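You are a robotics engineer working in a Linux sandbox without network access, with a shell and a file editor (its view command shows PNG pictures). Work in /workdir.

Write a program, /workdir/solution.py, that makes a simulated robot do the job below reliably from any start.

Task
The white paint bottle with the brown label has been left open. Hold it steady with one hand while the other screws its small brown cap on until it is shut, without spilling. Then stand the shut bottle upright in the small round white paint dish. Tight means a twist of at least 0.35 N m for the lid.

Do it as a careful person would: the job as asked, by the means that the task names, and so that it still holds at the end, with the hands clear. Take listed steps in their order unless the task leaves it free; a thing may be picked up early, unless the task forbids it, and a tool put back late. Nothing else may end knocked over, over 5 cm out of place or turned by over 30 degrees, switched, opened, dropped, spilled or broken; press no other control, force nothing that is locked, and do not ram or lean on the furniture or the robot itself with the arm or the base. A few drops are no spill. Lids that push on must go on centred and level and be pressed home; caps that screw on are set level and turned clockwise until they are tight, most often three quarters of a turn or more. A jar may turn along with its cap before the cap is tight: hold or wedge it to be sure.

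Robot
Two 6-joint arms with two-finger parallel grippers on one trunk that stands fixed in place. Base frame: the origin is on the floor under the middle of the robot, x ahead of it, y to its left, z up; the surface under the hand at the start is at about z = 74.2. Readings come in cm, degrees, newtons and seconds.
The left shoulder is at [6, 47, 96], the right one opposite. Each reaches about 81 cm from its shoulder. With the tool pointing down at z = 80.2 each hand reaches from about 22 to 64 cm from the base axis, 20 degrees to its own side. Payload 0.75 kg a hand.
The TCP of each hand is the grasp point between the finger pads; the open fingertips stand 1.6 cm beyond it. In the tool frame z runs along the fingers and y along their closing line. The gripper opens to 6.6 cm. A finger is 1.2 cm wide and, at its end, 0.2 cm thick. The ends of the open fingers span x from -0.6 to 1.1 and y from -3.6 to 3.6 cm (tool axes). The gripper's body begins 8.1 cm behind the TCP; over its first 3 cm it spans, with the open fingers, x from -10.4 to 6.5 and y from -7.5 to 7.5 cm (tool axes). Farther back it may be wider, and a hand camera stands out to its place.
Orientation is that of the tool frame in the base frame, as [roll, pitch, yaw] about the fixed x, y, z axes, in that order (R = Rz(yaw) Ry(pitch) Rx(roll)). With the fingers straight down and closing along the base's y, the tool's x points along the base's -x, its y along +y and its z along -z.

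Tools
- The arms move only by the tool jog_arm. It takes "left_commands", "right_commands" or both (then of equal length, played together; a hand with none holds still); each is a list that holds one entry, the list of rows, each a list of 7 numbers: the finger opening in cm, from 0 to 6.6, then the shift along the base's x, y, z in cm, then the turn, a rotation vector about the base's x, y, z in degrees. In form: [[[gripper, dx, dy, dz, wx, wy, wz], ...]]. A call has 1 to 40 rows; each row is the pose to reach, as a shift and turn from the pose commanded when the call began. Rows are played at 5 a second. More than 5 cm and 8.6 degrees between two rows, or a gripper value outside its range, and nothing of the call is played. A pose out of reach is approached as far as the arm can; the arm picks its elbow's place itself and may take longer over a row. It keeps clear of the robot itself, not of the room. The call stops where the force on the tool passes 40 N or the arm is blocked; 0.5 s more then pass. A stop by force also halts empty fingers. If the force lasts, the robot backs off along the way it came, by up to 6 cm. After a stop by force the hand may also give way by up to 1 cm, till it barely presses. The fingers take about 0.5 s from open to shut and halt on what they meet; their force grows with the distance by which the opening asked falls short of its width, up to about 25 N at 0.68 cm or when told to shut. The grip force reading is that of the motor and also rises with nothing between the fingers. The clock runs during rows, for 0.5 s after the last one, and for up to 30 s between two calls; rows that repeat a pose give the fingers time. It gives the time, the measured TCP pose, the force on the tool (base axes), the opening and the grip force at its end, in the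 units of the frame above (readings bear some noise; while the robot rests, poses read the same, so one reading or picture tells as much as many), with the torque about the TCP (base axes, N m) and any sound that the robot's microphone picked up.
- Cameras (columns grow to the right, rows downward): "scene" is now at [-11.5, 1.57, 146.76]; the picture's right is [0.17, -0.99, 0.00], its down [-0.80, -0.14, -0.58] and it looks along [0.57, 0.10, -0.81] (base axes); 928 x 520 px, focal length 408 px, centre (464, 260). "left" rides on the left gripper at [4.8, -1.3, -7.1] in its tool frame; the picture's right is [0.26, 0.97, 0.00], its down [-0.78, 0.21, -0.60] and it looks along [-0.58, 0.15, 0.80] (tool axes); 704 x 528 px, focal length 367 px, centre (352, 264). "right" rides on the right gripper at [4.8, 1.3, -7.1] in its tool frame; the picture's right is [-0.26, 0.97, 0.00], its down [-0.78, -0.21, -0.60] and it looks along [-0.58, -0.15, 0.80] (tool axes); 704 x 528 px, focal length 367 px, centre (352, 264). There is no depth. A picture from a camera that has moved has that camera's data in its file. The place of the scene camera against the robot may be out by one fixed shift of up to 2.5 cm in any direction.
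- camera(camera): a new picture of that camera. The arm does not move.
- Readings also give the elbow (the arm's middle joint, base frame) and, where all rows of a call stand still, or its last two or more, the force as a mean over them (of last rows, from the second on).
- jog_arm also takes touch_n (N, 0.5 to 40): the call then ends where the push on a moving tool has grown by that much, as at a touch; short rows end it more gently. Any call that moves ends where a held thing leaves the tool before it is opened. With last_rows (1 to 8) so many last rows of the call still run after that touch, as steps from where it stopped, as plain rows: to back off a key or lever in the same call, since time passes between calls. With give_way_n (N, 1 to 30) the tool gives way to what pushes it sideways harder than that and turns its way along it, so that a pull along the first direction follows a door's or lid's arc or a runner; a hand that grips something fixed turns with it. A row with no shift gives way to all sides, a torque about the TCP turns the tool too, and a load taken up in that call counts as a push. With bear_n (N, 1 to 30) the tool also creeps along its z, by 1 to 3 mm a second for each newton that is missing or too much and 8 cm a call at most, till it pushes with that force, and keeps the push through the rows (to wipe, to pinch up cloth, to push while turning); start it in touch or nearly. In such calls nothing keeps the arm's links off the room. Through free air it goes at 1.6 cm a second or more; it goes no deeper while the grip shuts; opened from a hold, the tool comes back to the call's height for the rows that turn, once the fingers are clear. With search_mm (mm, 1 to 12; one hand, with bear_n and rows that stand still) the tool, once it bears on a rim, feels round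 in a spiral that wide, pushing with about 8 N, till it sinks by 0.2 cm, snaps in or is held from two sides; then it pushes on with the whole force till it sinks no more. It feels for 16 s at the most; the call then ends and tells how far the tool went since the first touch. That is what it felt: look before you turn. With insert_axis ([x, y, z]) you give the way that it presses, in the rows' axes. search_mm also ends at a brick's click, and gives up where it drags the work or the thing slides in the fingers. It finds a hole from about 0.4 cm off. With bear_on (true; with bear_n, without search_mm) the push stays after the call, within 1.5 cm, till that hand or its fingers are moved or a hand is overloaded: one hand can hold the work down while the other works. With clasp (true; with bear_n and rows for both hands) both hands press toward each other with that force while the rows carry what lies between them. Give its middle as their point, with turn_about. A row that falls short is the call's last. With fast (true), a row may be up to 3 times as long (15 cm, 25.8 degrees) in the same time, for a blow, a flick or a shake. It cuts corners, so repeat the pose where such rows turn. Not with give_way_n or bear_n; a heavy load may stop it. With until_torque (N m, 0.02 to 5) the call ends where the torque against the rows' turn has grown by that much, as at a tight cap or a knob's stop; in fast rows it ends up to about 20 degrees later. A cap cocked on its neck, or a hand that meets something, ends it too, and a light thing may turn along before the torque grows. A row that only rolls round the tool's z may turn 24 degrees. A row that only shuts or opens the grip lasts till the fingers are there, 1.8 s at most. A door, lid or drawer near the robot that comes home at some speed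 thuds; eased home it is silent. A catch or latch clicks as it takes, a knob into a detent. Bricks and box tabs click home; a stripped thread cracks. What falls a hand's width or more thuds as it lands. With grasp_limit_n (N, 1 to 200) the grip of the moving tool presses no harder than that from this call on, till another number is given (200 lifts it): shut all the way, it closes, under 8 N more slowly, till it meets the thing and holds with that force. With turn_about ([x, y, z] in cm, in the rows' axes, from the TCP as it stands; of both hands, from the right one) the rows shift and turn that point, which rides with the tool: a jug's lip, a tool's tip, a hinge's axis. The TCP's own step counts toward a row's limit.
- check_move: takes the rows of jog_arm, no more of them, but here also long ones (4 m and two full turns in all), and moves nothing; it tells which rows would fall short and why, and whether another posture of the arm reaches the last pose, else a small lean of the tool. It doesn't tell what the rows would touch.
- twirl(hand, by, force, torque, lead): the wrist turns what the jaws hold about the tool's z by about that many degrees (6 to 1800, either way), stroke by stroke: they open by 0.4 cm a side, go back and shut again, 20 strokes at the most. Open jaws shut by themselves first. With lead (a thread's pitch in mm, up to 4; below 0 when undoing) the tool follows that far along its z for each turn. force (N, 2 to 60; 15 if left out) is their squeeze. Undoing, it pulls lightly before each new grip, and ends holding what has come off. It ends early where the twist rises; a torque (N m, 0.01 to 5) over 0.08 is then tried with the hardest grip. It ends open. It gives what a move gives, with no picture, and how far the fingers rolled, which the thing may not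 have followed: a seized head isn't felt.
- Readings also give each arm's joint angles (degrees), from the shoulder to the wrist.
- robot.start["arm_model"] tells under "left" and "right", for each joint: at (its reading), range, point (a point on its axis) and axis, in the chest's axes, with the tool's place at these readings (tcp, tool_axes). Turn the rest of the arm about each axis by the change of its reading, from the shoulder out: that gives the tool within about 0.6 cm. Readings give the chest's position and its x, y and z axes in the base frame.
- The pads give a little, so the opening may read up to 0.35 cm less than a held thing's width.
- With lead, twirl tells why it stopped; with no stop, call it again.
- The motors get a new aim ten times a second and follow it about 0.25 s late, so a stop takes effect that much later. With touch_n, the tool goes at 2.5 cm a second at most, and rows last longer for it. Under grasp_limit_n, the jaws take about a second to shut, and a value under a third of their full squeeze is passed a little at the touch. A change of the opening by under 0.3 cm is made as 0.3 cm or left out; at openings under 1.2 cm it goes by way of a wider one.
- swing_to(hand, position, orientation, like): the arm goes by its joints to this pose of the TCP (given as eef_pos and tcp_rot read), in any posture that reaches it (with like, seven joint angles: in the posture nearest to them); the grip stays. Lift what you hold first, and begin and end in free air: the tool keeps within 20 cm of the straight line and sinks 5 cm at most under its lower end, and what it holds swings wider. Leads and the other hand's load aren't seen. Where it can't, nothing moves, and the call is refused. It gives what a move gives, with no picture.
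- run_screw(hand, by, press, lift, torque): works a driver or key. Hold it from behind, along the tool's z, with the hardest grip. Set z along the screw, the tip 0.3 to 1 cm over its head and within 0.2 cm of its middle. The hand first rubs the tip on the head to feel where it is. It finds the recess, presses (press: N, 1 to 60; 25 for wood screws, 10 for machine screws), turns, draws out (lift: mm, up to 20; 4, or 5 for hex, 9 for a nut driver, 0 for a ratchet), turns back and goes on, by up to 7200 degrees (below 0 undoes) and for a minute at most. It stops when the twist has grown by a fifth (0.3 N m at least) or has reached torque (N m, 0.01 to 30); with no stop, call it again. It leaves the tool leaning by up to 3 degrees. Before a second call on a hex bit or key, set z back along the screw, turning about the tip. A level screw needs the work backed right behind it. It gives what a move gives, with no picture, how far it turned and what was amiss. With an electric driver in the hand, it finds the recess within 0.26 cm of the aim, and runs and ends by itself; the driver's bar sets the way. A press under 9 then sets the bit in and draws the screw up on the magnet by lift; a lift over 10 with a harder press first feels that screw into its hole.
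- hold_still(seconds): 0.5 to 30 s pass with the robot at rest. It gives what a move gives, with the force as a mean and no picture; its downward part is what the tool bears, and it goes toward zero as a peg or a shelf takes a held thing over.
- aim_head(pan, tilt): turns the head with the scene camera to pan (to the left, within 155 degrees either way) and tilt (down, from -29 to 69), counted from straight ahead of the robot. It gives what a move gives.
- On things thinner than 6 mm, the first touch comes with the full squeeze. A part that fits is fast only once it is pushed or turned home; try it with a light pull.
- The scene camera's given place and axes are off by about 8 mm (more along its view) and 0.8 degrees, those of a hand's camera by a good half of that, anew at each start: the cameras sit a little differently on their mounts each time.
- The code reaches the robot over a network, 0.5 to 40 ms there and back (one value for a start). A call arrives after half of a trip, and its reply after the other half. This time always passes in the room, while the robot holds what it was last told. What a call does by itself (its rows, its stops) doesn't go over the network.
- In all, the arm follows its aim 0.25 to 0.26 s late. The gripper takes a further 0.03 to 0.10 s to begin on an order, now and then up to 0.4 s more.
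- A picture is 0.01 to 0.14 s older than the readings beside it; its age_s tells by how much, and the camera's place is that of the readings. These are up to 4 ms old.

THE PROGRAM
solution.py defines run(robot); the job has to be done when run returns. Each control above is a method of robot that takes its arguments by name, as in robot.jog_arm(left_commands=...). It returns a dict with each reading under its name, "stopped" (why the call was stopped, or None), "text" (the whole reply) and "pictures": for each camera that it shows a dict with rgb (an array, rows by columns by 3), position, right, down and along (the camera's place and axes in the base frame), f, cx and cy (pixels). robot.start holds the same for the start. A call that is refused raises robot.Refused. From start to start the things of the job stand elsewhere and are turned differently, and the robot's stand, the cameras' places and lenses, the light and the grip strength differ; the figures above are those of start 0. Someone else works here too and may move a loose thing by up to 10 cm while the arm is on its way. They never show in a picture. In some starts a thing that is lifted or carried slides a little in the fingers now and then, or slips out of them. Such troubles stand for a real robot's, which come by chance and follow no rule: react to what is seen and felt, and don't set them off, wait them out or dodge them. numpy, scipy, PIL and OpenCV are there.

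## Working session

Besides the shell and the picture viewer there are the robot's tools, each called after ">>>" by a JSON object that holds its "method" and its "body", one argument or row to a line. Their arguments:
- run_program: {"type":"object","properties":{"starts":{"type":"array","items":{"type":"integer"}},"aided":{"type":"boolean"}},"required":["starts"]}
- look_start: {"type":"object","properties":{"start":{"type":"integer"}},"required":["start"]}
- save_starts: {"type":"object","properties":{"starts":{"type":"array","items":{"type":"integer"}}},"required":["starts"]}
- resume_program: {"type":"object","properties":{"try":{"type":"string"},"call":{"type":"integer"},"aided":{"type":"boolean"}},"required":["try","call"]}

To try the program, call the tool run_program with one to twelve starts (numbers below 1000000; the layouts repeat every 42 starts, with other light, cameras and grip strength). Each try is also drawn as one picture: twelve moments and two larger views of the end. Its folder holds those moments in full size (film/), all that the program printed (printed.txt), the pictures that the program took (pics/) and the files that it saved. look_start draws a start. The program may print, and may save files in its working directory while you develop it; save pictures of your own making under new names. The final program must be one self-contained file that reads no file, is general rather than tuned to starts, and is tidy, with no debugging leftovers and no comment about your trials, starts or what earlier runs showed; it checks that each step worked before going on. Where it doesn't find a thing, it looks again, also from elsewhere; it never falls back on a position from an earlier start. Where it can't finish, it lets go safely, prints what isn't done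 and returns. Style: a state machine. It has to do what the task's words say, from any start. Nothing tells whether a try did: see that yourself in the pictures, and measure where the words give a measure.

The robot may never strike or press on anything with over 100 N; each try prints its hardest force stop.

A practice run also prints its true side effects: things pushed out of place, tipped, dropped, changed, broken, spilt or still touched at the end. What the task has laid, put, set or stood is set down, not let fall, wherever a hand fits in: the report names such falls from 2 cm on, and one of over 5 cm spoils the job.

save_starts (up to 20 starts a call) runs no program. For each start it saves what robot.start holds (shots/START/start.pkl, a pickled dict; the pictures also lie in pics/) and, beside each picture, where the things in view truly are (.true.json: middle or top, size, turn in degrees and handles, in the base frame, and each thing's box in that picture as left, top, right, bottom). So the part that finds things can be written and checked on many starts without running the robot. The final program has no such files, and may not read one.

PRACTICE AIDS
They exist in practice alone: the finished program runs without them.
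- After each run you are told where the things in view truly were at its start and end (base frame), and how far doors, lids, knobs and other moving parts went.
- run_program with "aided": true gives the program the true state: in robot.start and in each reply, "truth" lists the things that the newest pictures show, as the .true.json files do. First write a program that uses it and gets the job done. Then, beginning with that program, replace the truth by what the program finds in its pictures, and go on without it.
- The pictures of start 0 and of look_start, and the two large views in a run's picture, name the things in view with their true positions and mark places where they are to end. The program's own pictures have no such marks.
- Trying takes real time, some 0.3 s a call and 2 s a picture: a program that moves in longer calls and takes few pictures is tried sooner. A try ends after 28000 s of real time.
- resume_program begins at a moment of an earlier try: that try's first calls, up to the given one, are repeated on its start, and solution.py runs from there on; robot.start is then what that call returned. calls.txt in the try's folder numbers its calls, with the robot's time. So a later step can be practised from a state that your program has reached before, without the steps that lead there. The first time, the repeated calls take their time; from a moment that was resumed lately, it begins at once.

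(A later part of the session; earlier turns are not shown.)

View /workdir/runs/045_start316/film.png

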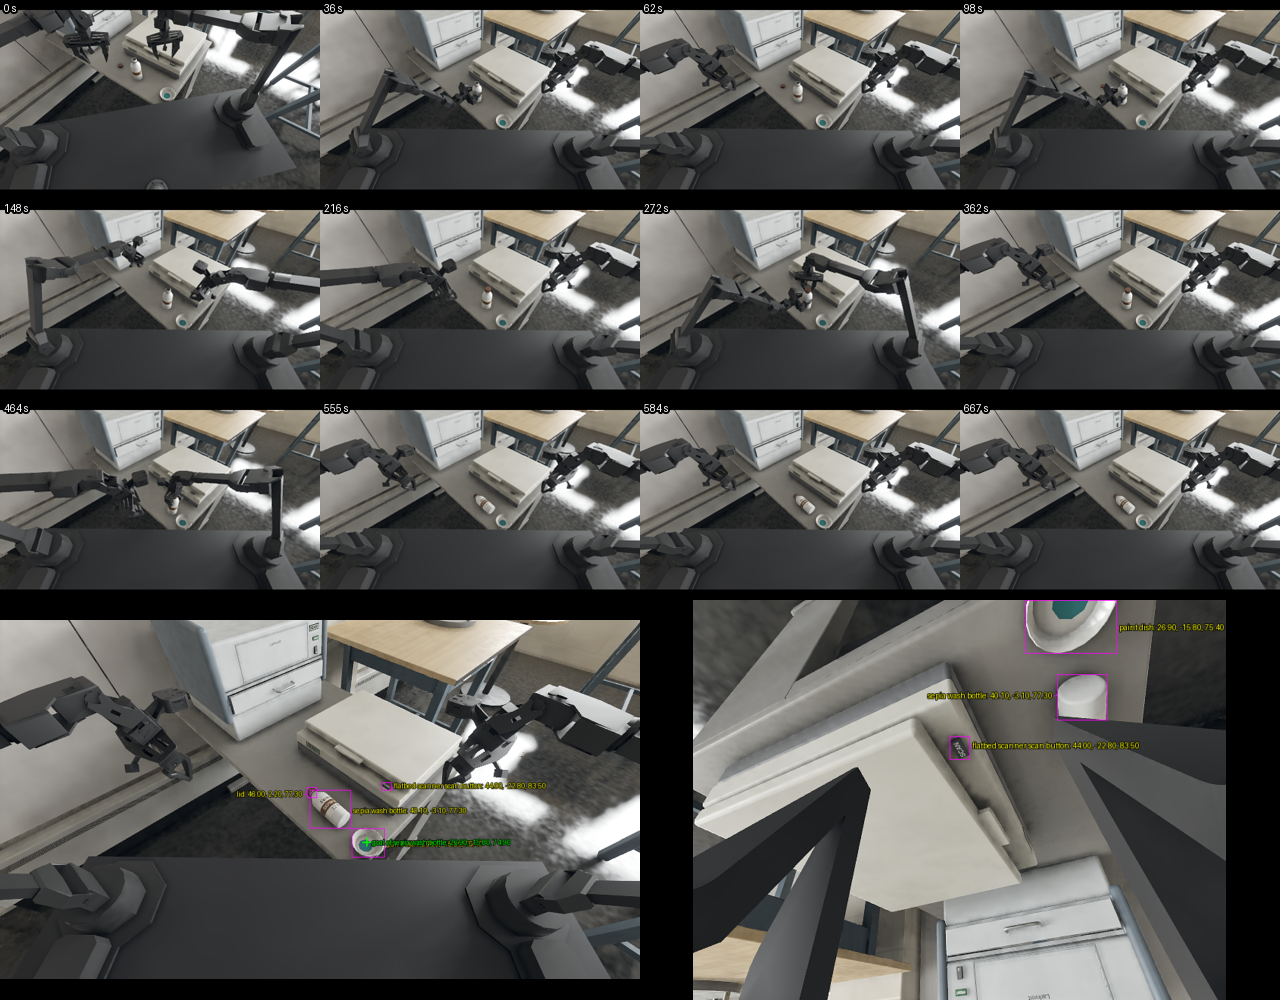

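```bash
cd /workdir && sed -n 420,860p solution.py
```

```text
        self.rig, self.side = rig, side
        model, chest = rig.readings['arm_model'][side], np.array(rig.readings['chest position'])
        self.model_joints = np.array(model['at'])[self.JOINTS]
        self.pivots = np.array(model['point'])[self.JOINTS] + chest
        self.hinges = unit(np.array(model['axis'], float)[self.JOINTS])
        self.model_tcp = np.array(model['tcp']) + chest
        self.model_axes = squared_up(model['tool_axes'])
        self.shoulder = self.pivots[1]
        self.roll_axis = np.round(self.hinges[5] @ self.model_axes)
        self.sightings, self.joint_errors, self.skew = [], np.zeros(6), np.eye(3)
        self.home = np.array([28, .65 * self.shoulder[1], SAFE_HEIGHT + 6])
        self.opening, self.hold = OPEN, None
        self.aim, self.aim_is_known = self.joints(), False
        self.rising, self.falling = self.RESTS
        self.camera = HandCamera(self)

    def read(self, name):
        return np.array(self.rig.readings[f'{self.side}_{name}'], float)

    def forward(self, joints):
        """The TCP and the tool's axes as the motors tell them."""
        rotation, shift = np.eye(3), np.zeros(3)
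        for hinge, pivot, angle in zip(self.hinges, self.pivots, joints - self.model_joints):
            step = turn(hinge * angle)
            shift = shift + rotation @ (pivot - step @ pivot)
            rotation = rotation @ step
        return rotation @ self.model_tcp + shift, rotation @ self.model_axes

    def pose(self, joints=None):
        """The TCP and the tool's axes as they truly lie."""
        tcp, axes = self.forward((self.joints() if joints is None else joints) + self.joint_errors)
        return tcp, axes @ self.skew

    def learn_axes(self, true_axes):
        """Explain the measured axes by errors of the joint readings that hardly move the TCP of a hanging hand."""
        self.sightings.append((self.joints(), true_axes))

        def misfit(errors):
            leans = [turn_of(self.forward(joints + errors)[1] @ axes.T) for joints, axes in self.sightings]
            drift = self.forward(self.model_joints + errors)[0] - self.model_tcp
            return np.r_[np.ravel(leans) / len(leans) ** .5, 2 * drift, .2 * errors]
        self.joint_errors = newton(misfit, self.joint_errors, steps=3)
        self.skew = self.forward(self.joints() + self.joint_errors)[1].T @ true_axes

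    def joints(self):
        """The joint readings, refined by the finer reading of the tool's pose."""
        rough = self.read('joint angles')[self.JOINTS]
        tcp, axes = self.read('eef_pos'), axes_of(self.read('tcp_rot'))

        def misfit(joints):
            point, frame = self.forward(joints)
            return np.r_[5 * (point - tcp), .7 * turn_of(frame @ axes.T), joints - rough]
        return newton(misfit, rough, steps=1)

    def point(self, offset=(0, 0, 0)):
        tcp, axes = self.pose()
        return tcp + axes @ offset

    def solve(self, target, up, roll, offset, seed):
        """Joints for a pose; the heading is left free, so that the forearm hardly has to roll."""
        def misfit(joints):
            tcp, axes = self.pose(joints)
            return np.r_[tcp + axes @ offset - target, 30 * (axes.T @ UP - up),
                         .015 * joints[3], .005 * (joints[5] - roll)]
        joints = newton(misfit, seed, steps=12)
        if np.linalg.norm(misfit(joints)[:3]) > .1 or joints[2] < 20:
            raise Setback(f'the {self.side} arm does not reach {np.round(target)}')
        return joints

    def swing(self, joints):
        """Go to a posture by the robot's own planning, which also makes the commanded pose known."""
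        tcp, axes = self.forward(joints)
        self.rig.call('swing_to', hand=self.side, position=tcp.tolist(), like=np.insert(joints, 2, 0).tolist(),
                      orientation=Rotation.from_matrix(axes).as_euler('xyz', degrees=True).tolist())
        self.aim, self.aim_is_known = joints, True

    def play(self, commands, openings=()):
        openings = [*openings] + [self.opening] * (len(commands) - len(openings))
        for first in range(0, len(commands), 40):
            batch = commands[first:first + 40]
            tcp, axes = self.forward(self.aim)
            rows = [[opening, *(point - tcp).tolist(), *turn_of(frame @ axes.T).tolist()]
                    for opening, (point, frame) in zip(openings[first:], map(self.forward, batch))]
            reply = self.rig.call('jog_arm', **{f'{self.side}_commands': [rows]})
            self.aim = self.joints() if reply['stopped'] else batch[-1]
            if reply['stopped'] or 'out of reach' in reply['text']:
                self.aim_is_known = False
            if self.hold and self.gap() < self.hold.gap - .5:
                self.hold = None
                raise Setback(f'the {self.side} fingers have lost their hold')
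            if reply['stopped']:
                raise Setback(f'the {self.side} arm was stopped: {reply["stopped"]}')
            if np.linalg.norm(self.read('eef_pos') - self.forward(self.aim)[0]) > 6:
                self.aim = self.joints() - (self.rising + self.falling) / 2
                raise Setback(f'the {self.side} arm fell short of its aim')

    def follow(self, path, learn=True):
        """Run through joint positions, leading each joint by its sag and friction."""
        start = last = self.joints()
        way, middle, commands = np.zeros(6), (self.rising + self.falling) / 2, []
        for joints in path:
            moving = np.abs(joints - last) > .02
            way, last = np.where(moving, np.sign(joints - last), way), np.where(moving, joints, last)
            commands.append(joints - np.select([way > 0, way < 0], [self.rising, self.falling], middle))
        commands = np.array(commands + commands[-1:] * 2 + [path[-1] - middle])
        if self.hold and self.hold.is_heavy:
            commands -= self.LOAD_SAG
        lead_in = np.linspace(self.aim, commands[0], int(np.abs(commands[0] - self.aim).max() / 2.5) + 2)[1:-1]
        self.play([*lead_in, *commands])
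        if learn:
            error = np.clip(self.joints() - path[-1], -1.5, 1.5) * [.3, .6, .5, .25, .25, .25]
            rests = np.array([self.rising, self.falling]) + error * np.where([way > 0, way < 0], 1, .4)
            self.rising, falling = np.clip(rests, self.RESTS - 1.5, self.RESTS + 1.5)
            self.falling = np.maximum(falling, self.rising + .15)

    def glide(self, target, up, roll, offset, step, learn):
        joints = self.joints()
        tcp, axes = self.pose(joints)
        start, start_up, start_roll = tcp + axes @ offset, axes.T @ UP, joints[5]
        rows = max(np.linalg.norm(target - start) / step, angle_between(up, start_up) / 3, abs(roll - start_roll) / 6)
        path = []
        for share in (1 - np.cos(np.linspace(0, np.pi, int(1.5 * rows) + 2)[1:])) / 2:
            joints = self.solve(start + share * (target - start), unit(start_up + share * (up - start_up)),
                                start_roll + share * (roll - start_roll), offset, joints)
            path.append(joints)
        self.follow(path, learn)

    def nudge(self, target, offset, free=(0, 1, 4), learn=True):
        """Make a short move by these joints alone, while friction holds the others."""
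        start, picks = self.joints(), np.eye(6)[list(free)]

        def misfit(change):
            tcp, axes = self.pose(start + change @ picks)
            return tcp + axes @ offset - target
        change = newton(misfit, np.zeros(len(free)), steps=3) @ picks
        self.follow(np.linspace(start, start + change, int(np.abs(change).max() / .3) + 2)[1:], learn)

    def move(self, target, up=None, roll=0., offset=(0, 0, 0), step=2., within=None, learn=True):
        """Bring a point of the tool to the target in a straight line; with `within`, correct until it is that near."""
        offset = np.asarray(offset, float)
        up = self.pose()[1].T @ UP if up is None else up
        for attempt in range(9 if within else 1):
            error = np.linalg.norm((self.point(offset) - target) * [1, 1, .3])
            if attempt > 0 and error < within:
                return
            is_aligned = angle_between(self.pose()[1].T @ UP, up) < 1.2 and abs(self.joints()[5] - roll) < 5
            if within and error < .3 and is_aligned and up[2] < -.5:
                self.nudge(target, offset)
            else:
                self.glide(target, up, roll, offset, step, learn)

    def within_reach(self, target):
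        """The target, drawn in as far as the arm is too short to get there without turning the hand."""
        wrist = target - WRIST_TO_TCP * self.pose()[1][:, 2] - self.shoulder
        excess = np.hypot(*wrist[:2]) - np.sqrt(EASY_STRETCH ** 2 - wrist[2] ** 2)
        return self.stand_off(target, max(excess, 0), 0)

    def rise(self, height, step=2.):
        self.move(self.within_reach(at_height(self.point(), height)), step=step)

    def travel(self, target, pitch):
        """Go to a pose by way of a height at which the hand passes over everything on the table."""
        if self.point()[2] < SAFE_HEIGHT - 2:
            self.rise(SAFE_HEIGHT)
        self.move(at_height(target, max(target[2], SAFE_HEIGHT)), pitched(pitch), step=3)
        if not self.aim_is_known:
            with suppress(Setback):
                self.swing(self.aim)
        if target[2] < SAFE_HEIGHT:
            self.move(target, pitched(pitch))

    def park(self):
        if np.linalg.norm(self.point() - self.home) > 3:
            self.travel(self.home, 75)
        if self.opening < OPEN:
            self.grip(OPEN)

    def stand_off(self, point, distance, pitch):
        """Where the TCP is when the fingers point at something from this distance."""
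        ahead = heading(self.shoulder, point)
        return point - distance * (np.cos(np.radians(pitch)) * ahead - np.sin(np.radians(pitch)) * UP)

    def reaches(self, point, pitch, stretch=EASY_STRETCH):
        return np.linalg.norm(self.stand_off(point, WRIST_TO_TCP, pitch) - self.shoulder, axis=-1) < stretch

    def steepest_pitch(self, point, steepest, flattest, stretch=EASY_STRETCH):
        """The steepest pitch of the fingers in this range at which the arm gets to the point within this stretch."""
        if not self.reaches(point, flattest, FULL_STRETCH):
            raise Setback(f'the {self.side} arm does not reach {np.round(point)}')
        return next((pitch for pitch in range(steepest, flattest, -1) if self.reaches(point, pitch, stretch)), flattest)

    def bear_down(self, angle):
        """Aim the shoulder this far below where it rests, so that the hand pushes down lightly."""
        self.play([self.joints() - self.RESTS.mean(axis=0) + [0, angle, 0, 0, 0, 0]])

    def roll_by(self, angle):
        """Turn the wrist alone, clockwise as seen from the arm."""
        steps = np.linspace(0, angle, int(abs(angle) / 7) + 2)[1:, None]
        self.play(list(self.aim + steps * [0, 0, 0, 0, 0, self.roll_axis[2]]))

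    def gap(self):
        return min(float(self.read('finger_gap')), OPEN)

    def grip(self, opening):
        """Open or shut the fingers gently; gives the gap that they come to."""
        self.opening, end = float(opening), max(opening, 2.)
        way = np.linspace(self.gap(), end, int(abs(end - self.gap()) / .4) + 1)[1:]
        self.play([self.aim] * (len(way) + 3), way.tolist())
        return self.gap()


def newton(misfit, start, steps):
    """Least squares for a small, nearly linear problem."""
    values = np.array(start, float)
    for _ in range(steps):
        error = misfit(values)
        slopes = np.column_stack([(misfit(values + nudge) - error) / 1e-3 for nudge in 1e-3 * np.eye(len(values))])
        change = np.linalg.lstsq(slopes, -error, rcond=None)[0]
        values += change / max(1, np.abs(change).max() / 15)
        if np.abs(change).max() < 2e-3:
            break
    return values


def camera_axes(picture):
    return squared_up([picture['right'], picture['down'], picture['along']])


class HandCamera:
    """Finds its own place on the hand from the fingers, and the hand's true lean from the room's edges."""

    def __init__(self, arm):
        self.arm = arm
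        picture, axes = arm.rig.readings['pictures'][arm.side], axes_of(arm.read('tcp_rot'))
        self.given = axes.T @ (picture['position'] - arm.read('eef_pos')), axes.T @ camera_axes(picture)
        self.offset, self.axes = self.given
        self.open_finger_pictures = [picture['rgb']]
        self.merit = .58

    def calibrate(self, picture):
        """Fit the fingers' edges in this picture and in the mean of all so far, where the backgrounds blur away."""
        self.open_finger_pictures.append(picture['rgb'])
        outline, across = finger_outline(OPEN), np.arange(-1.2, 1.21, .08)
        shifts = grid(across, across, np.arange(-3, 3.01, .15)) @ self.given[1].T
        for rgb in (picture['rgb'], np.mean(self.open_finger_pictures, axis=0).astype(np.uint8)):
            view = View({**picture, 'rgb': rgb}, *self.given)
            normals = project_outline(view, outline, np.zeros(3), np.eye(3))[1]
            pixels, light = view.project(shifts[:, None] + outline.points), cv2.GaussianBlur(view.light, (0, 0), 2)
            contrast = np.clip(sample(light, pixels + 3 * normals) - sample(light, pixels - 3 * normals), -.2, .7)
            for shift in best_apart(shifts, contrast.mean(axis=1), 4, .45):
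                fit = fit_outline(view, lambda eye: outline, shift, np.eye(3), 1, .25, (6, 3, 2))
                # A finger's inner facets look like the outline of a nearer finger, so the farther fit is favoured.
                merit = fit.share - (fit.place @ self.given[1] - [0, 0, 2]) ** 2 @ [.05, .05, .01]
                if merit > self.merit:
                    self.offset, self.axes = fit.axes.T @ (self.given[0] - fit.place), fit.axes.T @ self.given[1]
                    self.merit = merit

    def look(self, level=False):
        """A new view; with `level`, one that is wide enough to measure the hand's lean in."""
        arm = self.arm
        picture = arm.rig.call('camera', camera=arm.side)['pictures'][arm.side]
        gap = arm.gap()
        if gap > OPEN - .1 and self.merit < .91 and len(self.open_finger_pictures) < 7:
            self.calibrate(picture)
        tcp, axes = arm.pose()
        view = View(picture, tcp + axes @ self.offset, axes @ self.axes)
        for side in (-1, 1):
            view.blank_out(tcp + finger_hull(gap, side) @ axes.T)
        if level:
            reach, slack = (3, 1.2) if arm.sightings else (9, 4.)
            guesses = grid(*[np.arange(-reach, reach + 1.)] * 3)
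            arm.learn_axes(turn(room_turn(view, arm.rig.room, guesses, slack)) @ axes)
            tcp, axes = arm.pose()
            view.origin, view.axes = tcp + axes @ self.offset, axes @ self.axes
        return view


class Rig:
    """The robot with its latest readings, its arms and its head camera."""

    def __init__(self, robot):
        self.robot, self.readings = robot, dict(robot.start)
        self.left, self.right = Arm(self, 'left'), Arm(self, 'right')
        self.room = None
        self.scene_shift = np.zeros(3)

    def call(self, name, **arguments):
        try:
            reply = getattr(self.robot, name)(**arguments)
        except self.robot.Refused as refusal:
            raise Setback(f'{name} was refused: {refusal}') from refusal
        self.readings.update(reply)
        return reply

    def scene_view(self):
        picture = self.call('camera', camera='scene')['pictures']['scene']
        view = View(picture, picture['position'] + self.scene_shift, camera_axes(picture))
        if self.room is None:
            correction = room_turn(view, np.eye(3), grid([0], [0], np.arange(-45., 45)), np.array([1, 1, 100]))
            self.room = turn([0, 0, -turn_of(turn(correction))[2]])
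        view.axes = turn(room_turn(view, self.room, [np.zeros(3)], 1.)) @ view.axes
        return view


class FreeTable:
    """The rectangle of plain table top round the things, square to the room."""

    def __init__(self, view, room, things):
        self.room = room
        marks = np.arange(-100, 100, .5)
        pixels = view.project(grid(marks, marks, [TABLE]) @ room.T)
        for model, place in things:
            view.blank_out(hull_of(model, place, 1))
        light = np.ma.array(sample(view.light, pixels), mask=sample(view.clear, pixels) < .5).reshape(len(marks), -1)
        places = np.array([place for _, place in things]) @ room
        self.low, self.high = places.min(axis=0)[:2] - 3, places.max(axis=0)[:2] + 3
        among = [(marks >= low) & (marks <= high) for low, high in zip(self.low, self.high)]
        top = np.ma.median(light[among[1]][:, among[0]])
        profiles = np.ma.median(light[among[1]], axis=0), np.ma.median(light[:, among[0]], axis=1)
        for axis, profile in enumerate(profiles):
            other = marks[np.abs(profile.filled(top) / top - 1) > .13]
            self.low[axis] = other[other < places[:, axis].min()].max(initial=self.low[axis] - 25)
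            self.high[axis] = other[other > places[:, axis].max()].min(initial=self.high[axis] + 25)

    def room_at(self, points):
        """How far inside the rectangle the points lie."""
        local = (points @ self.room)[..., :2]
        return np.minimum(local - self.low, self.high - local).min(axis=-1)

# ---------------------------------------------------------------- the job

# A grip on the bottle's body: the tool point that lies on the axis, its height on the bottle, the width met there,
# and the radius and heights against that point at which the hand's camera looks for a brown edge, from its white side.
Grip = namedtuple('Grip', 'point height width edge_radius edge_heights')
SIDE_GRIP = Grip(np.array([0, 0, -.7]), 9.8, 5.85, BOTTLE_RADIUS, np.arange(0, -6, -.05))
TOP_GRIP = Grip(np.array([.45, 0, 1.15]), 9., 6.15, RING_RADIUS, np.arange(0, 8, .05))
SIDE_PITCH = 6                        # of the left fingers in the side grip
CAP_PITCHES = 58, 44                  # the left hand's grip on the cap, at its steepest and flattest
SEATED, SHUT = 15.85, 15.6            # height of the cap's lower edge on the neck, loose and screwed down
TIGHT = .35                           # N m; the wrist's reading adds its own friction to this
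LOW_LIFT = 1.                         # how far the carried bottle clears what it passes over
LEG = 6.5                             # how far it is carried between two looks
MAX_SETBACKS = 10
MIDDLE_OF_REACH = np.array([48, 0, TABLE])
SPOTS = grid(np.arange(PLATFORM_FRONT, 70, .5), np.arange(-35, 25, .5), [TABLE])


class Job:
    """The state machine: each state does one step, checks it and names the next."""

    def __init__(self, robot):
        self.rig = Rig(robot)
        self.left, self.right = self.rig.left, self.rig.right
        self.bottle = self.cap = self.dish = MIDDLE_OF_REACH    # where the search for each begins
        self.neck = self.table = None
        self.held = None              # the cap's place and axes in the left tool frame
        self.cap_is_on = self.cap_is_tight = self.is_done = False
        self.grip = None              # how the bottle was last taken
        self.mark = self.slide = 0.   # the height of its brown edge against the hand then, and its slide since

    def run(self):
        state, setbacks = self.survey, 0
        while state is not None:
            try:
                state = state()
            except Setback as setback:
                print(f'{state.__name__}: {setback}')
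                setbacks += 1
                self.let_go()
                state = self.survey if setbacks < MAX_SETBACKS else None
        if not self.cap_is_tight:
            print('Not done: the cap is not screwed tight.')
        if not self.is_done:
            print('Not done: the bottle does not stand in the dish.')

    # States

    def survey(self):
        """Get the arms out of the way, find the three things and map the free table."""
        for arm in (self.right, self.left):
            arm.swing(arm.solve(arm.home, pitched(75), 0, np.zeros(3), arm.joints()))
        self.rig.call('aim_head', pan=0, tilt=52)
        view = self.rig.scene_view()
        before = self.find(BOTTLE, view, self.bottle)
        exact = self.look_at(self.left, BOTTLE, before).place
        self.left.park()
        view = self.rig.scene_view()
        self.bottle = self.find(BOTTLE, view, before)
        shift = min(exact - before, exact - self.bottle, key=np.linalg.norm) * [1, 1, 0]
        if np.linalg.norm(shift) < 4.5:
            self.rig.scene_shift += shift
            view.origin, self.bottle = view.origin + shift, self.bottle + shift
        self.cap_is_on = locate(view, CAP, self.bottle + SEATED * UP, 2, 0) is not None
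        self.cap_is_tight &= self.cap_is_on
        view.blank_out(hull_of(BOTTLE, self.bottle))
        self.dish = self.find(DISH, view, self.dish)
        things = [(DISH, self.dish), (BOTTLE, self.bottle)]
        if not self.cap_is_on:
            self.cap = self.find(CAP, view, self.cap)
            things.append((CAP, self.cap))
        self.table = FreeTable(view, self.rig.room, things)
        return self.stand_in_dish if self.cap_is_tight else self.bring_bottle

    def bring_bottle(self):
        """Move the bottle to a spot where both hands can work on it."""
        spot = self.work_spot()
        if level_distance(spot, self.bottle) > 1:
            is_far_from_left = not self.left.reaches(self.bottle + SIDE_GRIP.height * UP, SIDE_PITCH, 51.6)
            if is_far_from_left and self.right.reaches(self.bottle + (BOTTLE_HEIGHT + 4) * UP, 70):
                arm = self.right
                self.take_from_above(spot)
            else:
                arm = self.left
                self.take_bottle()
            self.follow_dish_and_cap()
            spot = self.work_spot()
            corner, lift = self.way_to(spot, arm)
            self.carry(arm, [corner, spot], lift)
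            self.set_down(arm, 0)
            self.release(arm)
            self.bottle = spot
            if arm is self.right:
                arm.park()
        return self.hold_bottle if self.cap_is_on else self.fetch_cap

    def fetch_cap(self):
        left = self.left
        self.cap = self.look_at(left, CAP, self.cap).place
        above_neck = self.bottle + (BOTTLE_HEIGHT + 5) * UP
        pitch = min(left.steepest_pitch(self.cap + CAP_HEIGHT * UP, *CAP_PITCHES),
                    left.steepest_pitch(above_neck, *CAP_PITCHES, stretch=54))
        for distance, spread in ((9, 12), (2.5, 3)):
            if self.blocks_cap(self.bottle, 0):
                raise Setback('the bottle stands too near the cap')
            left.move(left.stand_off(self.cap + .6 * UP, distance + 1.5, pitch), pitched(pitch), within=.4)
            self.cap = self.see(left, CAP, self.cap, spread, level=distance > 5).place
        left.move(self.cap + .45 * UP, pitched(pitch), offset=FINGER_CORNER, step=.6, within=.12)
        self.take(left, 2 * CAP_RADIUS, is_heavy=False)
        return self.set_cap

    def set_cap(self):
```

```bash
cd /workdir && sed -n 860,1292p solution.py
```

```text
    def set_cap(self):
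        """Line the cap up with the neck in two views at right angles, and lower it on."""
        left, right = self.left, self.right
        tcp, axes = left.pose()
        self.held = Fit(axes.T @ (self.cap - tcp), axes.T, 0, 0)
        left.rise(TABLE + BOTTLE_HEIGHT + 5.5, step=1.5)
        self.follow_cap(left.camera.look())
        right.travel(right.stand_off(self.bottle + (BOTTLE_HEIGHT + 3) * UP, 15, 0), 55)
        self.bottle = self.see(right, BOTTLE, self.bottle, 12, level=True).place
        self.neck = at_height(self.bottle, TABLE)
        above_neck = self.neck + (BOTTLE_HEIGHT + 2.5) * UP
        left.move(left.stand_off(above_neck, 2.5, 0), offset=self.held.place, step=1.5, within=.3)
        view = left.camera.look(level=True)
        self.follow_neck(view, self.follow_cap(view), 3)
        for _ in range(12):
            self.line_up()
            if self.lower_cap(.45) > .25 and self.lower_cap(1.05) > .55:
                break
            left.nudge(at_height(left.point(self.held.place), self.neck[2] + BOTTLE_HEIGHT + .7), self.held.place, [1])
        else:
            raise Setback('the cap does not go on the neck')
        self.release(left)
        self.cap_is_on = self.cap_height(right.camera.look()) < SEATED + .4
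        if not self.cap_is_on:
            raise Setback('the cap did not stay on the neck')
        right.park()
        return self.hold_bottle

    def line_up(self):
        """Bring the cap level and centred just over the mouth."""
        left = self.left
        for _ in range(8):
            error = self.cap_against_neck()
            tcp, axes = left.pose()
            cap = tcp + axes @ self.held.place
            gap = max(error[2] / 2.5, .4)
            slant = (cap[2] - left.shoulder[2]) / level_distance(cap, left.shoulder)    # of the shoulder's arc down
            shift = gap * (UP - slant * heading(left.shoulder, cap)) - error
            if np.linalg.norm(shift * [1, 1, .25]) < .06 and angle_between(axes @ self.held.axes[:, 2], UP) < 2:
                return
            left.move(cap + shift, self.held.axes[:, 2], offset=self.held.place, step=.5, within=.045)

    def lower_cap(self, depth):
        """Lower the cap by the shoulder alone, which keeps it best in line; gives how far it has gone over the neck."""
        left, mouth = self.left, self.neck[2] + BOTTLE_HEIGHT
        for attempt in range(2):
            cap = left.point(self.held.place)
            if attempt == 0 or mouth - cap[2] < .6 * depth:
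                left.nudge(at_height(cap, mouth - depth), self.held.place, [1], learn=False)
        return -self.cap_against_neck()[2]

    def hold_bottle(self):
        self.take_bottle()
        if not self.right.reaches(self.bottle + (BOTTLE_HEIGHT + 3) * UP, 90, FULL_STRETCH):
            raise Setback('the bottle is out of the right hand\'s reach')
        return self.screw_cap

    def screw_cap(self):
        """Turn the cap clockwise, stroke by stroke, until it feels tight, and see that it has gone down the neck."""
        left, right = self.left, self.right
        self.centre_on_neck(90)
        self.shut_on(right, 2 * CAP_RADIUS)
        right.bear_down(.8)
        for _ in range(6):
            feels_tight = self.stroke()
            right.grip(4.4)
            right.roll_by(-right.joints()[5])
            if feels_tight:
                break
            self.shut_on(right, 2 * CAP_RADIUS)
        else:
            raise Setback('the cap does not come tight')
        self.release(right)
        self.release(left)
        left.move(left.stand_off(self.bottle + 14.5 * UP, 12, 0), pitched(33))
        self.cap_is_tight = self.cap_height(left.camera.look()) < (SEATED + SHUT) / 2
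        if not self.cap_is_tight:
            raise Setback('the cap is not seen to have gone down the neck')
        return self.stand_in_dish

    def stroke(self):
        """One stroke of the wrist, in small steps once the cap resists; gives whether it has come tight."""
        twists, turned = [0.], 0
        while turned < (140 if twists[-1] < .2 else 190):
            step = 20 if twists[-1] < .2 else 6
            self.right.roll_by(step)
            turned += step
            twists.append(abs(self.right.read('torque')[2]))
            if twists[-1] > TIGHT + .27 or min(twists[-5:]) > TIGHT + .12:
                return True
        return False

    def stand_in_dish(self):
        """The right hand carries the bottle while the left hand's camera watches."""
        left, right = self.left, self.right
        beyond_bottle = level_distance(self.dish, left.shoulder) - level_distance(self.bottle, left.shoulder)
        self.aim_at(left, DISH, left.stand_off(self.dish, max(beyond_bottle - 7, 0), 0), 34)
        self.follow_dish(left.camera.look(level=True), self.bottle)
        if level_distance(self.bottle, self.dish) < 2 and self.stands_upright_in_dish():
            return self.finish
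        self.take_from_above(self.dish)
        place = self.bottle
        while self.follow_dish(left.camera.look(), place):
            way = level_distance(place, self.dish) - BOTTLE_RADIUS - DISH_RADIUS - 2
            if way < 2:
                break
            place = place + min(way, LEG) * heading(place, self.dish)
            self.carry(right, [place], LOW_LIFT)
        self.carry(right, [self.dish], DISH_HEIGHT + LOW_LIFT)
        for tolerance in (.3, .3, .45, .6, .7):
            error = self.bottle_against_dish(self.carried_place(right))
            if np.linalg.norm(error) < tolerance:
                break
            self.hover(right, self.carried_place(right) - error, DISH_HEIGHT + LOW_LIFT, .15)
        else:
            raise Setback('the bottle does not come to hang over the dish')
        self.set_down(right, DISH_FLOOR)
        self.release(right)
        right.park()
        if not self.stands_upright_in_dish():
            raise Setback('the bottle does not stand upright in the dish')
        return self.finish

    def finish(self):
        self.is_done = True
        self.left.park()
        return None

    # Looking

    def see(self, arm, model, near, spread, level=False):
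        view = arm.camera.look(level)
        if model is CAP or model is DISH:
            view.blank_out(hull_of(BOTTLE, self.bottle, .3))
        fit = locate(view, model, near, spread)
        if fit is None:
            raise Setback(f'the {arm.side} camera does not see the {model.name} where it was')
        return fit

    def aim_at(self, arm, model, place, distance):
        arm.travel(arm.stand_off(arm.stand_off(at_height(place, TABLE), model.radius + 3, 0), distance, 60), 60)

    def look_at(self, arm, model, near, distance=30):
        """Find a thing with a hand's camera from above all things, wherever it may have been moved meanwhile."""
        self.aim_at(arm, model, near, distance)
        return self.see(arm, model, near, 15, level=True)

    def find(self, model, scene, near):
        """The place of a thing on the table, from the head camera or else from the hands' cameras."""
        fit = locate(scene, model, at_height(near, TABLE), 36, 0)
        if fit is not None:
            return scene.slide_to(fit.place, TABLE, model.mark)
        for arm, x, y in ((self.left, *near[:2]), (self.left, 57, 12), (self.right, 50, 0), (self.left, 34, -15)):
            try:
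                return at_height(self.look_at(arm, model, np.array([x, y, TABLE]), 36).place, TABLE)
            except Setback:
                continue
            finally:
                arm.park()
        raise Setback(f'the {model.name} is not found')

    def follow_cap(self, view):
        """Find the cap in the left fingers, where it may have slid or turned."""
        tcp, axes = self.left.pose()
        place, frame = tcp + axes @ self.held.place, turn(turn_of(axes @ self.held.axes) * [1, 1, 0])
        cap = fit_outline(view, cap_outline, place, frame, .3, (5, 5, .01), (8, 4, 3, 2))
        if cap.share < .5:
            cap = locate(view, CAP, place, 1, tilt=10)
        if cap is None or self.left.read('finger_gap') < 2:
            raise Setback('the cap is no longer in the fingers')
        self.held = Fit(axes.T @ (cap.place - tcp), axes.T @ cap.axes, cap.share, cap.count)
        return cap

    def follow_neck(self, view, cap, spread):
        view.blank_out(hull_of(CAP, cap.place))
        neck = locate(view, NECK, self.neck, spread)
        if neck is None:
            raise Setback('the bottle\'s neck is not seen under the cap')
        self.neck = neck.place

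    def cap_against_neck(self):
        """The offset of the held cap from the bottle's mouth."""
        front, side = self.left.camera.look(), self.right.camera.look()
        cap = self.follow_cap(front)
        if cap.place[2] > self.neck[2] + BOTTLE_HEIGHT + .1:
            self.follow_neck(front, cap, 1.5)
        bottle = locate(side, BOTTLE, self.bottle, 2)
        offset = cap.place - self.neck
        if bottle is not None:
            sideways = unit(np.cross(UP, bottle.place - side.origin))
            slack = .02 + .3 * np.abs(sideways + UP)
            beside = fit_outline(side, cap_outline, bottle.place + offset, cap.axes, slack, .01, (4, 3, 2))
            if beside.count >= 20:
                across = np.array([unit(np.cross(UP, self.neck - front.origin)), sideways, UP])
                seen = across[0] @ offset, sideways @ (beside.place - bottle.place), offset[2]
                offset = np.linalg.solve(across, seen)
        return offset - BOTTLE_HEIGHT * UP

    def bottle_against_dish(self, near):
        """The level offset of the bottle from the dish, where the head's and the left hand's lines of sight cross."""
        equations = [[0, 0, .2, 0]]    # for the offset in x and y, and for the error of the height given
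        for view, spread in ((self.left.camera.look(), 12), (self.rig.scene_view(), 3)):
            bottle = locate(view, BOTTLE, near, 3)
            dish = bottle and self.follow_dish(view, bottle.place, spread)
            if dish:
                sight = bottle.place + BOTTLE.mark * UP - view.origin
                offset = view.slide_to(bottle.place, near[2], BOTTLE.mark) - view.slide_to(dish.place, TABLE, DISH.mark)
                weight = (dish.count / 55) ** 2
                equations += list(weight * np.column_stack([np.eye(2), -sight[:2] / sight[2], offset[:2]]))
        if len(equations) == 1:
            raise Setback('the bottle is not seen at the dish')
        equations = np.array(equations)
        return np.linalg.lstsq(equations[:, :3], equations[:, 3], rcond=None)[0] * [1, 1, 0]

    def follow_dish(self, view, bottle, spread=12):
        """Find the dish again, as far as the bottle leaves it in sight; None if it is not seen."""
        view.blank_out(hull_of(BOTTLE, bottle, .2))
        dish = locate(view, DISH, self.dish, spread)
        if dish is not None:
            self.dish = view.slide_to(dish.place, TABLE, DISH.mark)
        return dish

    def follow_dish_and_cap(self):
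        """Find the dish and the loose cap again from the head, as far as the arms leave them in sight."""
        view = self.rig.scene_view()
        self.follow_dish(view, self.bottle)
        cap = None if self.cap_is_on else locate(view, CAP, self.cap, 12, 0)
        if cap is not None:
            self.cap = view.slide_to(cap.place, TABLE, CAP.mark)

    def stands_upright_in_dish(self):
        """Whether the cap is seen straight above the label, and the label over the middle of the dish."""
        view, place = self.left.camera.look(), at_height(self.dish, TABLE + DISH_FLOOR)
        bottle = locate(view, BOTTLE, place, 2.5)
        cap = bottle and locate(view, CAP, bottle.place + SEATED * UP, 1)
        return cap is not None and np.linalg.norm(self.bottle_against_dish(place)) < 1.3

    def brown_edge_height(self, arm):
        """The height of the label's or the neck ring's edge against the hand that holds the bottle."""
        view, axis, heights = arm.camera.look(), arm.point(self.grip.point), self.grip.edge_heights
        front = axis + self.grip.edge_radius * round_axis(view.origin - axis, np.linspace(-35, 35, 29))
        pixels = view.project(front + heights[:, None, None] * UP)
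        redness = np.ma.array(sample(view.redness, pixels), mask=sample(view.clear, pixels) < 1)
        steps = np.ma.median(redness[6:] - redness[:-6], axis=1).filled(0)
        return heights[3 + (steps > .4 * steps.max()).argmax()] if steps.max() > .07 else heights.min()

    def cap_height(self, view):
        """How high the cap's lower edge is on the bottle in a near view; infinite if no cap is seen there."""
        bottle = locate(view, BOTTLE, self.bottle, 2.5)
        cap = bottle and fit_outline(view, crown_outline, bottle.place + SEATED * UP, np.eye(3), (.1, .1, .6), .01)
        return cap.place[2] - bottle.place[2] if cap and cap.share > .2 else np.inf

    # Planning

    def blocks_cap(self, places, margin):
        """Whether a bottle at these places is in the way of the left hand as it takes the cap."""
        ahead, offsets = heading(self.left.shoulder, self.cap), places - self.cap
        return (np.abs(offsets @ np.cross(UP, ahead)) < 11 + margin) & (offsets @ ahead < 8.3 + margin)

    def in_the_way(self):
        return [(DISH, self.dish)] + ([] if self.cap_is_on else [(CAP, self.cap)])

    def is_free(self, place):
        """Whether the bottle could be stood on the bare table here."""
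        return self.table.room_at(place) > BOTTLE_RADIUS - 1 and all(
            level_distance(place, other) > BOTTLE_RADIUS + model.radius + 1 for model, other in self.in_the_way())

    def lift_for(self, start, spots):
        """How high the bottle has to be carried on the straight way to each spot."""
        way = np.linspace(start, spots, 20)
        lift = np.full(way.shape[1:-1], LOW_LIFT)
        for model, place in self.in_the_way():
            margin = min(BOTTLE_RADIUS + model.radius + 1.5, level_distance(start, place) - .1)
            lift = np.maximum(lift, (level_distance(way, place).min(axis=0) < margin) * (model.height + LOW_LIFT))
        return lift

    def from_platform(self, spots):
        """How far the left hand keeps from the robot's platform as it holds the bottle at each spot."""
        ahead = heading(self.left.shoulder, spots)
        return spots[:, 0] - 11 * ahead[:, 0] - 7.5 * np.abs(ahead[:, 1]) - PLATFORM_FRONT - .5

    def way_to(self, spot, arm):
        """A corner by which the bottle goes round the other things where there is room, and the lift for that way."""
        pitch = np.degrees(np.arcsin(-arm.hold.up[2]))
        is_reached = arm.reaches(SPOTS + arm.hold.tcp - self.bottle + LOW_LIFT * UP, pitch)
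        corners = SPOTS[is_reached & (self.table.room_at(SPOTS) > BOTTLE_RADIUS - 1) & (self.from_platform(SPOTS) > 0)]
        corners = np.vstack([(self.bottle + spot) / 2, corners])
        lifts = np.maximum(self.lift_for(self.bottle, corners), self.lift_for(spot, corners))
        best = (20 * lifts + level_distance(corners, self.bottle) + level_distance(corners, spot)).argmin()
        return corners[best], lifts[best]

    def work_spot(self):
        """The nearest free spot where the left hand can cap and hold the bottle and the right one stands over it."""
        spots = np.vstack([at_height(self.bottle, TABLE), SPOTS[level_distance(SPOTS, self.bottle) > 2.5]])
        from_left, from_right = (level_distance(spots, arm.shoulder) for arm in (self.left, self.right))
        margins = np.array([55.5 - from_right, from_right - 36, 71.5 - from_left, from_left - 50,
                            self.from_platform(spots),
                            level_distance(spots, self.dish) - BOTTLE_RADIUS - DISH_RADIUS - 1,
                            self.table.room_at(spots) - BOTTLE_RADIUS])
        margins[-2:, 0] = np.maximum(margins[-2:, 0], 1.5)
        allowed = (margins > 0).all(axis=0)
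        if not self.cap_is_on:
            allowed &= ~self.blocks_cap(spots, 1.5)
        if not allowed.any():
            raise Setback('there is no free spot that both hands reach')
        cost = (np.clip(2.5 - margins, 0, None) ** 2).sum(axis=0) + 2 * self.lift_for(self.bottle, spots)
        cost += .05 * level_distance(spots, self.bottle) + .5 * np.clip(from_left - 62, 0, None)
        cost[0] -= 6
        return spots[np.where(allowed, cost, np.inf).argmin()]

    # Handling

    def shut_on(self, arm, width):
        if abs(arm.grip(0) - width + .25) > .45:
            raise Setback(f'the {arm.side} fingers missed their hold')

    def take(self, arm, width, is_heavy=True):
        tcp, axes = arm.pose()
        self.shut_on(arm, width)
        arm.hold, self.slide = Hold(tcp, axes.T @ UP, arm.gap(), is_heavy), 0.

    def take_bottle(self):
        """The left hand closes round the bottle's body."""
        left = self.left
        self.bottle = self.look_at(left, BOTTLE, self.bottle).place
        for back, height, pitch, spread in ((12, 14.5, 33, 12), (4.5, SIDE_GRIP.height + 1.5, SIDE_PITCH, 2.5)):
            left.move(left.stand_off(self.bottle + height * UP, back, 0), pitched(pitch), within=.3)
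            self.bottle = self.see(left, BOTTLE, self.bottle, spread, level=True).place
        left.move(self.bottle + SIDE_GRIP.height * UP, pitched(SIDE_PITCH), offset=SIDE_GRIP.point, step=.7)
        self.close_on_body(left, SIDE_GRIP)

    def centre_on_neck(self, pitch):
        """Bring the open right fingers down beside the cap or the bare neck."""
        right = self.right
        model, height = (MOUNTED_CAP, SHUT if self.cap_is_tight else SEATED) if self.cap_is_on else (NECK, 0)
        place = self.bottle + height * UP
        if level_distance(right.point(), place) > 3:
            hover_pitch = right.steepest_pitch(at_height(place, SAFE_HEIGHT), pitch, 50)
            right.travel(right.stand_off(at_height(place, SAFE_HEIGHT), 2, 0), hover_pitch)
            place = self.see(right, model, place, 3, level=True).place
        for clearance, within in ((1., .15), (-1.15, .05)):
            above = (model.height + clearance) * UP
            right.move(place + above, pitched(pitch), offset=FINGER_END, step=.7, within=within)
            place = self.see(right, model, place, 2, level=clearance > 0).place
        if level_distance(right.point(FINGER_END), place) > .08:
            right.move(place + above, pitched(pitch), offset=FINGER_END, step=.7, within=within)
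        self.bottle = place - height * UP

    def take_from_above(self, goal):
        """The right hand reaches down past the neck and closes on the body, leaning so as to reach the goal too."""
        right, point, highest = self.right, TOP_GRIP.point, TABLE + BOTTLE_HEIGHT + 4
        pitch = min(right.steepest_pitch(at_height(end, highest), 90, 55) for end in (self.bottle, goal))
        self.centre_on_neck(pitch)
        right.move(self.bottle + 13 * UP, pitched(pitch), offset=point, step=.7, within=.07)
        right.move(self.bottle + TOP_GRIP.height * UP, pitched(pitch), offset=point, step=.5)
        if right.point(point)[2] > self.bottle[2] + TOP_GRIP.height + 1:
            raise Setback('the right fingers do not get past the bottle\'s shoulder')
        self.close_on_body(right, TOP_GRIP)

    def close_on_body(self, arm, grip):
        self.take(arm, grip.width)
        self.bottle, self.grip = at_height(self.bottle, TABLE), grip
        self.mark = self.brown_edge_height(arm)

    def carried_place(self, arm):
        return self.bottle + arm.point() - arm.hold.tcp - self.slide * UP

    def carry(self, arm, way, lift):
        """Raise the bottle this far off the table and carry it past these places, in short legs."""
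        way = [self.carried_place(arm), *way]
        legs = [np.linspace(a, b, int(level_distance(a, b) / (LEG + .5)) + 2)[1:] for a, b in zip(way, way[1:])]
        for stop in np.vstack([way[0], *legs]):
            self.hover(arm, stop, lift, .5)
            if self.slide > 1 and self.is_free(stop):
                raise Setback('the bottle slides in the fingers')

    def hover(self, arm, place, lift, within):
        """Bring the bottle to hang this high over a place, and see whether it has slid in the fingers."""
        target = at_height(place, TABLE + lift + self.slide) + arm.hold.tcp - self.bottle
        for _ in range(4):
            if arm.point()[2] < target[2] - .3:
                arm.move(at_height(arm.point(), target[2]), arm.hold.up, step=.5)
        if level_distance(arm.point(), target) > within:
            arm.move(target, arm.hold.up, step=.8, within=within)
        self.slide = max(self.mark - self.brown_edge_height(arm), 0)

    def set_down(self, arm, rise):
        """Lower the load till it stands, `rise` higher than where it was taken."""
        place = at_height(arm.point(), min(arm.hold.tcp[2] + rise + self.slide, arm.point()[2]))
        for press, tolerance in ((.7, .4), (1.3, .9)):
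            arm.move(place - press * UP, arm.hold.up, step=.4, learn=False)
            if arm.point()[2] < place[2] + tolerance:
                return
        raise Setback('the load meets something before it is down')

    def release(self, arm):
        """Open the fingers a little, draw them away slowly, and only then open them wide."""
        arm.hold = None
        arm.grip(arm.opening or min(arm.gap() + 1, OPEN))
        tcp, axes = arm.pose()
        arm.move(arm.within_reach(tcp - 4.5 * axes[:, 2] + UP), step=.4)
        arm.grip(OPEN)

    def put_down(self, arm):
        """Stand the bottle on the free table under it; else put the load back where it was taken."""
        if arm.hold is None:
            return
        start, up, _, is_bottle = arm.hold
        if level_distance(arm.point(), start) > 1.5 and not (is_bottle and self.is_free(self.carried_place(arm))):
            over = DISH_HEIGHT + LOW_LIFT + self.slide if is_bottle else BOTTLE_HEIGHT + 4
            arm.move(at_height(arm.point(), start[2] + over), up, step=.7)
            arm.move(start + over * UP, up, step=1., within=.3)
        self.set_down(arm, 0)

    def let_go(self):
        """Put down whatever is held and draw both hands away."""
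        for arm in (self.right, self.left):
            try_twice(self.put_down, arm)
            if arm.opening < OPEN or arm.point()[2] < SAFE_HEIGHT - 3:
                try_twice(self.release, arm)
            try_twice(Arm.park, arm)


def try_twice(step, arm):
    for _ in range(2):
        try:
            return step(arm)
        except Setback as setback:
            print(f'{step.__name__}: {setback}')


def run(robot):
    Job(robot).run()
```

```bash
cd /workdir && ls runs/045_start316 runs/045_start316/film; ls runs/045_start316/pics | grep png | tr '\n' ' '; cat runs/045_start316/printed.txt; sed -n 185,345p runs/045_start316/calls.txt | cut -c1-170
```

```text
runs/045_start316:
calls.txt
film
film.png
pics
printed.txt
solution.py

runs/045_start316/film:
00_0s.png
01_36s.png
02_62s.png
03_98s.png
04_148s.png
05_216s.png
06_272s.png
07_362s.png
08_464s.png
09_555s.png
10_584s.png
11_667s.png
000_left.png 000_right.png 000_scene.png 004_scene.png 007_left.png 010_scene.png 013_left.png 016_left.png 018_left.png 022_left.png 023_scene.png 025_left.png 038_scene.png 041_left.png 044_scene.png 047_left.png 050_left.png 052_left.png 056_left.png 057_scene.png 060_left.png 063_left.png 065_left.png 076_left.png 078_left.png 081_left.png 087_left.png 091_right.png 094_left.png 095_left.png 096_right.png 098_left.png 099_right.png 110_left.png 111_right.png 115_left.png 116_right.png 118_left.png 119_right.png 129_left.png 130_right.png 132_left.png 133_right.png 135_left.png 136_right.png 141_right.png 148_left.png 150_left.png 152_left.png 156_left.png 158_right.png 160_right.png 165_right.png 197_left.png 201_left.png 203_right.png 206_right.png 212_right.png 213_left.png 215_right.png 227_scene.png 230_left.png 232_scene.png 234_left.png 236_right.png 239_right.png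 242_right.png 252_right.png 253_left.png 255_right.png 258_right.png 271_scene.png 274_left.png 276_scene.png 278_left.png 280_right.png 283_right.png 287_right.png 292_right.png 293_left.png 295_right.png 308_scene.png 310_left.png 313_left.png 316_right.png 319_left.png 325_scene.png 327_left.png 330_left.png 333_right.png 336_left.png 342_scene.png 344_left.png 347_left.png 350_right.png 353_left.png 358_scene.png 360_left.png 363_left.png 366_right.png 369_left.png 374_scene.png 376_left.png 379_left.png 382_right.png 385_left.png 390_scene.png 392_left.png 395_left.png 398_right.png 401_left.png bring_bottle: the bottle slides in the fingers
stand_in_dish: the bottle slides in the fingers
stand_in_dish: the bottle slides in the fingers
stand_in_dish: the right fingers have lost their hold
survey: the bottle is not found
survey: the bottle is not found
survey: the bottle is not found
survey: the bottle is not found
survey: the bottle is not found
survey: the bottle is not found
Not done: the bottle does not stand in the dish.
185 330.6 s jog_arm
186 330.7 s camera
187 332.4 s jog_arm
188 334.0 s jog_arm
189 339.3 s jog_arm
190 340.5 s jog_arm
191 343.2 s jog_arm
192 347.6 s jog_arm
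193 351.3 s jog_arm
194 352.1 s swing_to
195 352.8 s swing_to
196 353.8 s aim_head
197 353.8 s camera
198 357.3 s jog_arm
199 358.6 s jog_arm
200 358.6 s camera
201 362.1 s jog_arm
202 362.1 s camera
203 366.4 s jog_arm
204 366.4 s camera
205 370.6 s jog_arm
206 370.6 s camera
207 375.2 s jog_arm
208 376.9 s jog_arm
209 376.9 s camera
210 379.4 s jog_arm
211 380.7 s jog_arm
212 380.7 s camera
213 383.6 s jog_arm
214 385.1 s jog_arm
215 386.6 s jog_arm
216 388.2 s jog_arm
217 389.7 s jog_arm
218 391.3 s jog_arm
219 395.0 s jog_arm
220 398.6 s jog_arm
221 398.6 s camera
222 398.7 s camera
223 400.8 s jog_arm
224 400.9 s camera
225 404.6 s jog_arm
226 404.7 s camera
227 407.0 s jog_arm
228 409.8 s jog_arm
229 411.1 s jog_arm
230 416.5 s jog_arm
231 417.6 s jog_arm
232 420.1 s jog_arm
233 423.7 s jog_arm
234 427.5 s jog_arm
235 428.2 s swing_to
236 429.0 s swing_to
237 430.0 s aim_head
238 430.0 s camera
239 433.8 s jog_arm
240 435.2 s jog_arm
241 435.2 s camera
242 439.0 s jog_arm
243 439.0 s camera
244 443.3 s jog_arm
245 443.3 s camera
246 447.0 s jog_arm
247 447.0 s camera
248 451.3 s jog_arm
249 452.9 s jog_arm
250 452.9 s camera
251 454.9 s jog_arm
252 456.3 s jog_arm
253 457.6 s jog_arm
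254 457.6 s camera
255 460.3 s jog_arm
256 464.1 s jog_arm
257 467.8 s jog_arm
258 467.8 s camera
259 467.8 s camera
260 471.2 s jog_arm
261 471.2 s camera
262 474.2 s jog_arm
263 476.7 s jog_arm
264 482.1 s jog_arm
265 486.2 s jog_arm
266 488.4 s jog_arm
267 491.7 s jog_arm
268 492.5 s swing_to
269 496.2 s jog_arm
270 497.0 s swing_to
271 497.7 s swing_to
272 498.7 s aim_head
273 498.7 s camera
274 502.2 s jog_arm
275 502.3 s camera
276 505.7 s jog_arm
277 508.4 s jog_arm
278 508.4 s camera
279 511.4 s jog_arm
280 514.2 s jog_arm
281 514.2 s camera
282 517.0 s jog_arm
283 520.5 s jog_arm
284 520.6 s camera
285 524.4 s jog_arm
286 525.1 s swing_to
287 525.9 s swing_to
288 526.9 s aim_head
289 526.9 s camera
290 530.4 s jog_arm
291 530.4 s camera
292 533.8 s jog_arm
293 536.6 s jog_arm
294 536.6 s camera
295 539.6 s jog_arm
296 542.3 s jog_arm
297 542.4 s camera
298 545.4 s jog_arm
299 548.9 s jog_arm
300 549.0 s camera
301 552.8 s jog_arm
302 553.6 s swing_to
303 554.3 s swing_to
304 555.3 s aim_head
305 555.3 s camera
306 558.8 s jog_arm
307 558.8 s camera
308 562.2 s jog_arm
309 565.0 s jog_arm
310 565.0 s camera
311 568.0 s jog_arm
312 570.8 s jog_arm
313 570.8 s camera
314 573.8 s jog_arm
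315 577.4 s jog_arm
316 577.4 s camera
317 581.3 s jog_arm
318 582.0 s swing_to
319 582.8 s swing_to
320 583.8 s aim_head
321 583.8 s camera
322 587.2 s jog_arm
323 587.3 s camera
324 590.7 s jog_arm
325 593.5 s jog_arm
326 593.5 s camera
327 596.5 s jog_arm
328 599.3 s jog_arm
329 599.3 s camera
330 602.4 s jog_arm
331 605.9 s jog_arm
332 605.9 s camera
333 609.8 s jog_arm
334 610.6 s swing_to
335 611.3 s swing_to
336 612.3 s aim_head
337 612.4 s camera
338 615.8 s jog_arm
339 615.8 s camera
340 619.3 s jog_arm
341 622.0 s jog_arm
342 622.1 s camera
343 625.1 s jog_arm
344 627.9 s jog_arm
345 627.9 s camera
```

```bash
cd /workdir && ls tools src; cat tools/dev.sh; for s in 313 314 321; do echo == $s; cat runs/045_start$s/printed.txt; wc -l runs/045_start$s/calls.txt; done; grep -l "lost their hold" runs/*/printed.txt; grep -c "stand_in_dish: the bottle slides" runs/*/printed.txt | grep -v ":0"
```

```text
src:
a_head.py
b_vision.py
c_arm.py
d_rig.py
e_job.py

tools:
b1.py
c1.py
c10.py
c11.py
c2.py
c3.py
c4.py
c5.py
c6.py
c9.py
d1.py
d9.py
dev.sh
f1.py
f2.py
f3.py
final.sh
g1.py
j1.py
j2.py
j3.py
j4.py
j5.py
j6.py
l1.py
l2.py
l3.py
l4.py
lab.py
lab2.py
mk.sh
mont.py
mv.py
n1.py
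n2.py
plot.py
q1.py
q10.py
q11.py
q12.py
q13.py
q14.py
q2.py
q3.py
q4.py
q5.py
q6.py
q7.py
q8.py
q9.py
r1.py
s1.py
summ.py
t1.py
t2.py
t3.py
t4.py
t5.py
top.py
tr.py
ut.py
v1.py
v2.py
v7.py
vt.py
w1.py
w2.py
w3.py
w4.py
w5.py
#!/bin/bash
cd /workdir; cat src/[a-z]_*.py dev/log.py "$@" > solution.py; python3 -m py_compile solution.py
== 313
stand_in_dish: the right fingers have lost their hold
stand_in_dish: the right fingers have lost their hold
261 runs/045_start313/calls.txt
== 314
stand_in_dish: the right fingers have lost their hold
219 runs/045_start314/calls.txt
== 321
stand_in_dish: the bottle slides in the fingers
stand_in_dish: the right fingers have lost their hold
235 runs/045_start321/calls.txt
runs/033_start39/printed.txt
runs/034_start109/printed.txt
runs/034_start163/printed.txt
runs/035_start205/printed.txt
runs/036_start211/printed.txt
runs/036_start215/printed.txt
runs/041_start239/printed.txt
runs/042_start250/printed.txt
runs/045_start313/printed.txt
runs/045_start314/printed.txt
runs/045_start316/printed.txt
runs/045_start321/printed.txt
runs/034_start109/printed.txt:1
runs/037_start215/printed.txt:1
runs/038_start215/printed.txt:1
runs/038_start34/printed.txt:1
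runs/038_start39/printed.txt:2
runs/039_start56/printed.txt:1
runs/040_start237/printed.txt:1
runs/042_start254/printed.txt:1
runs/042_start255/printed.txt:1
runs/043_start264/printed.txt:1
runs/043_start270/printed.txt:1
runs/045_start316/printed.txt:2
runs/045_start321/printed.txt:1
```

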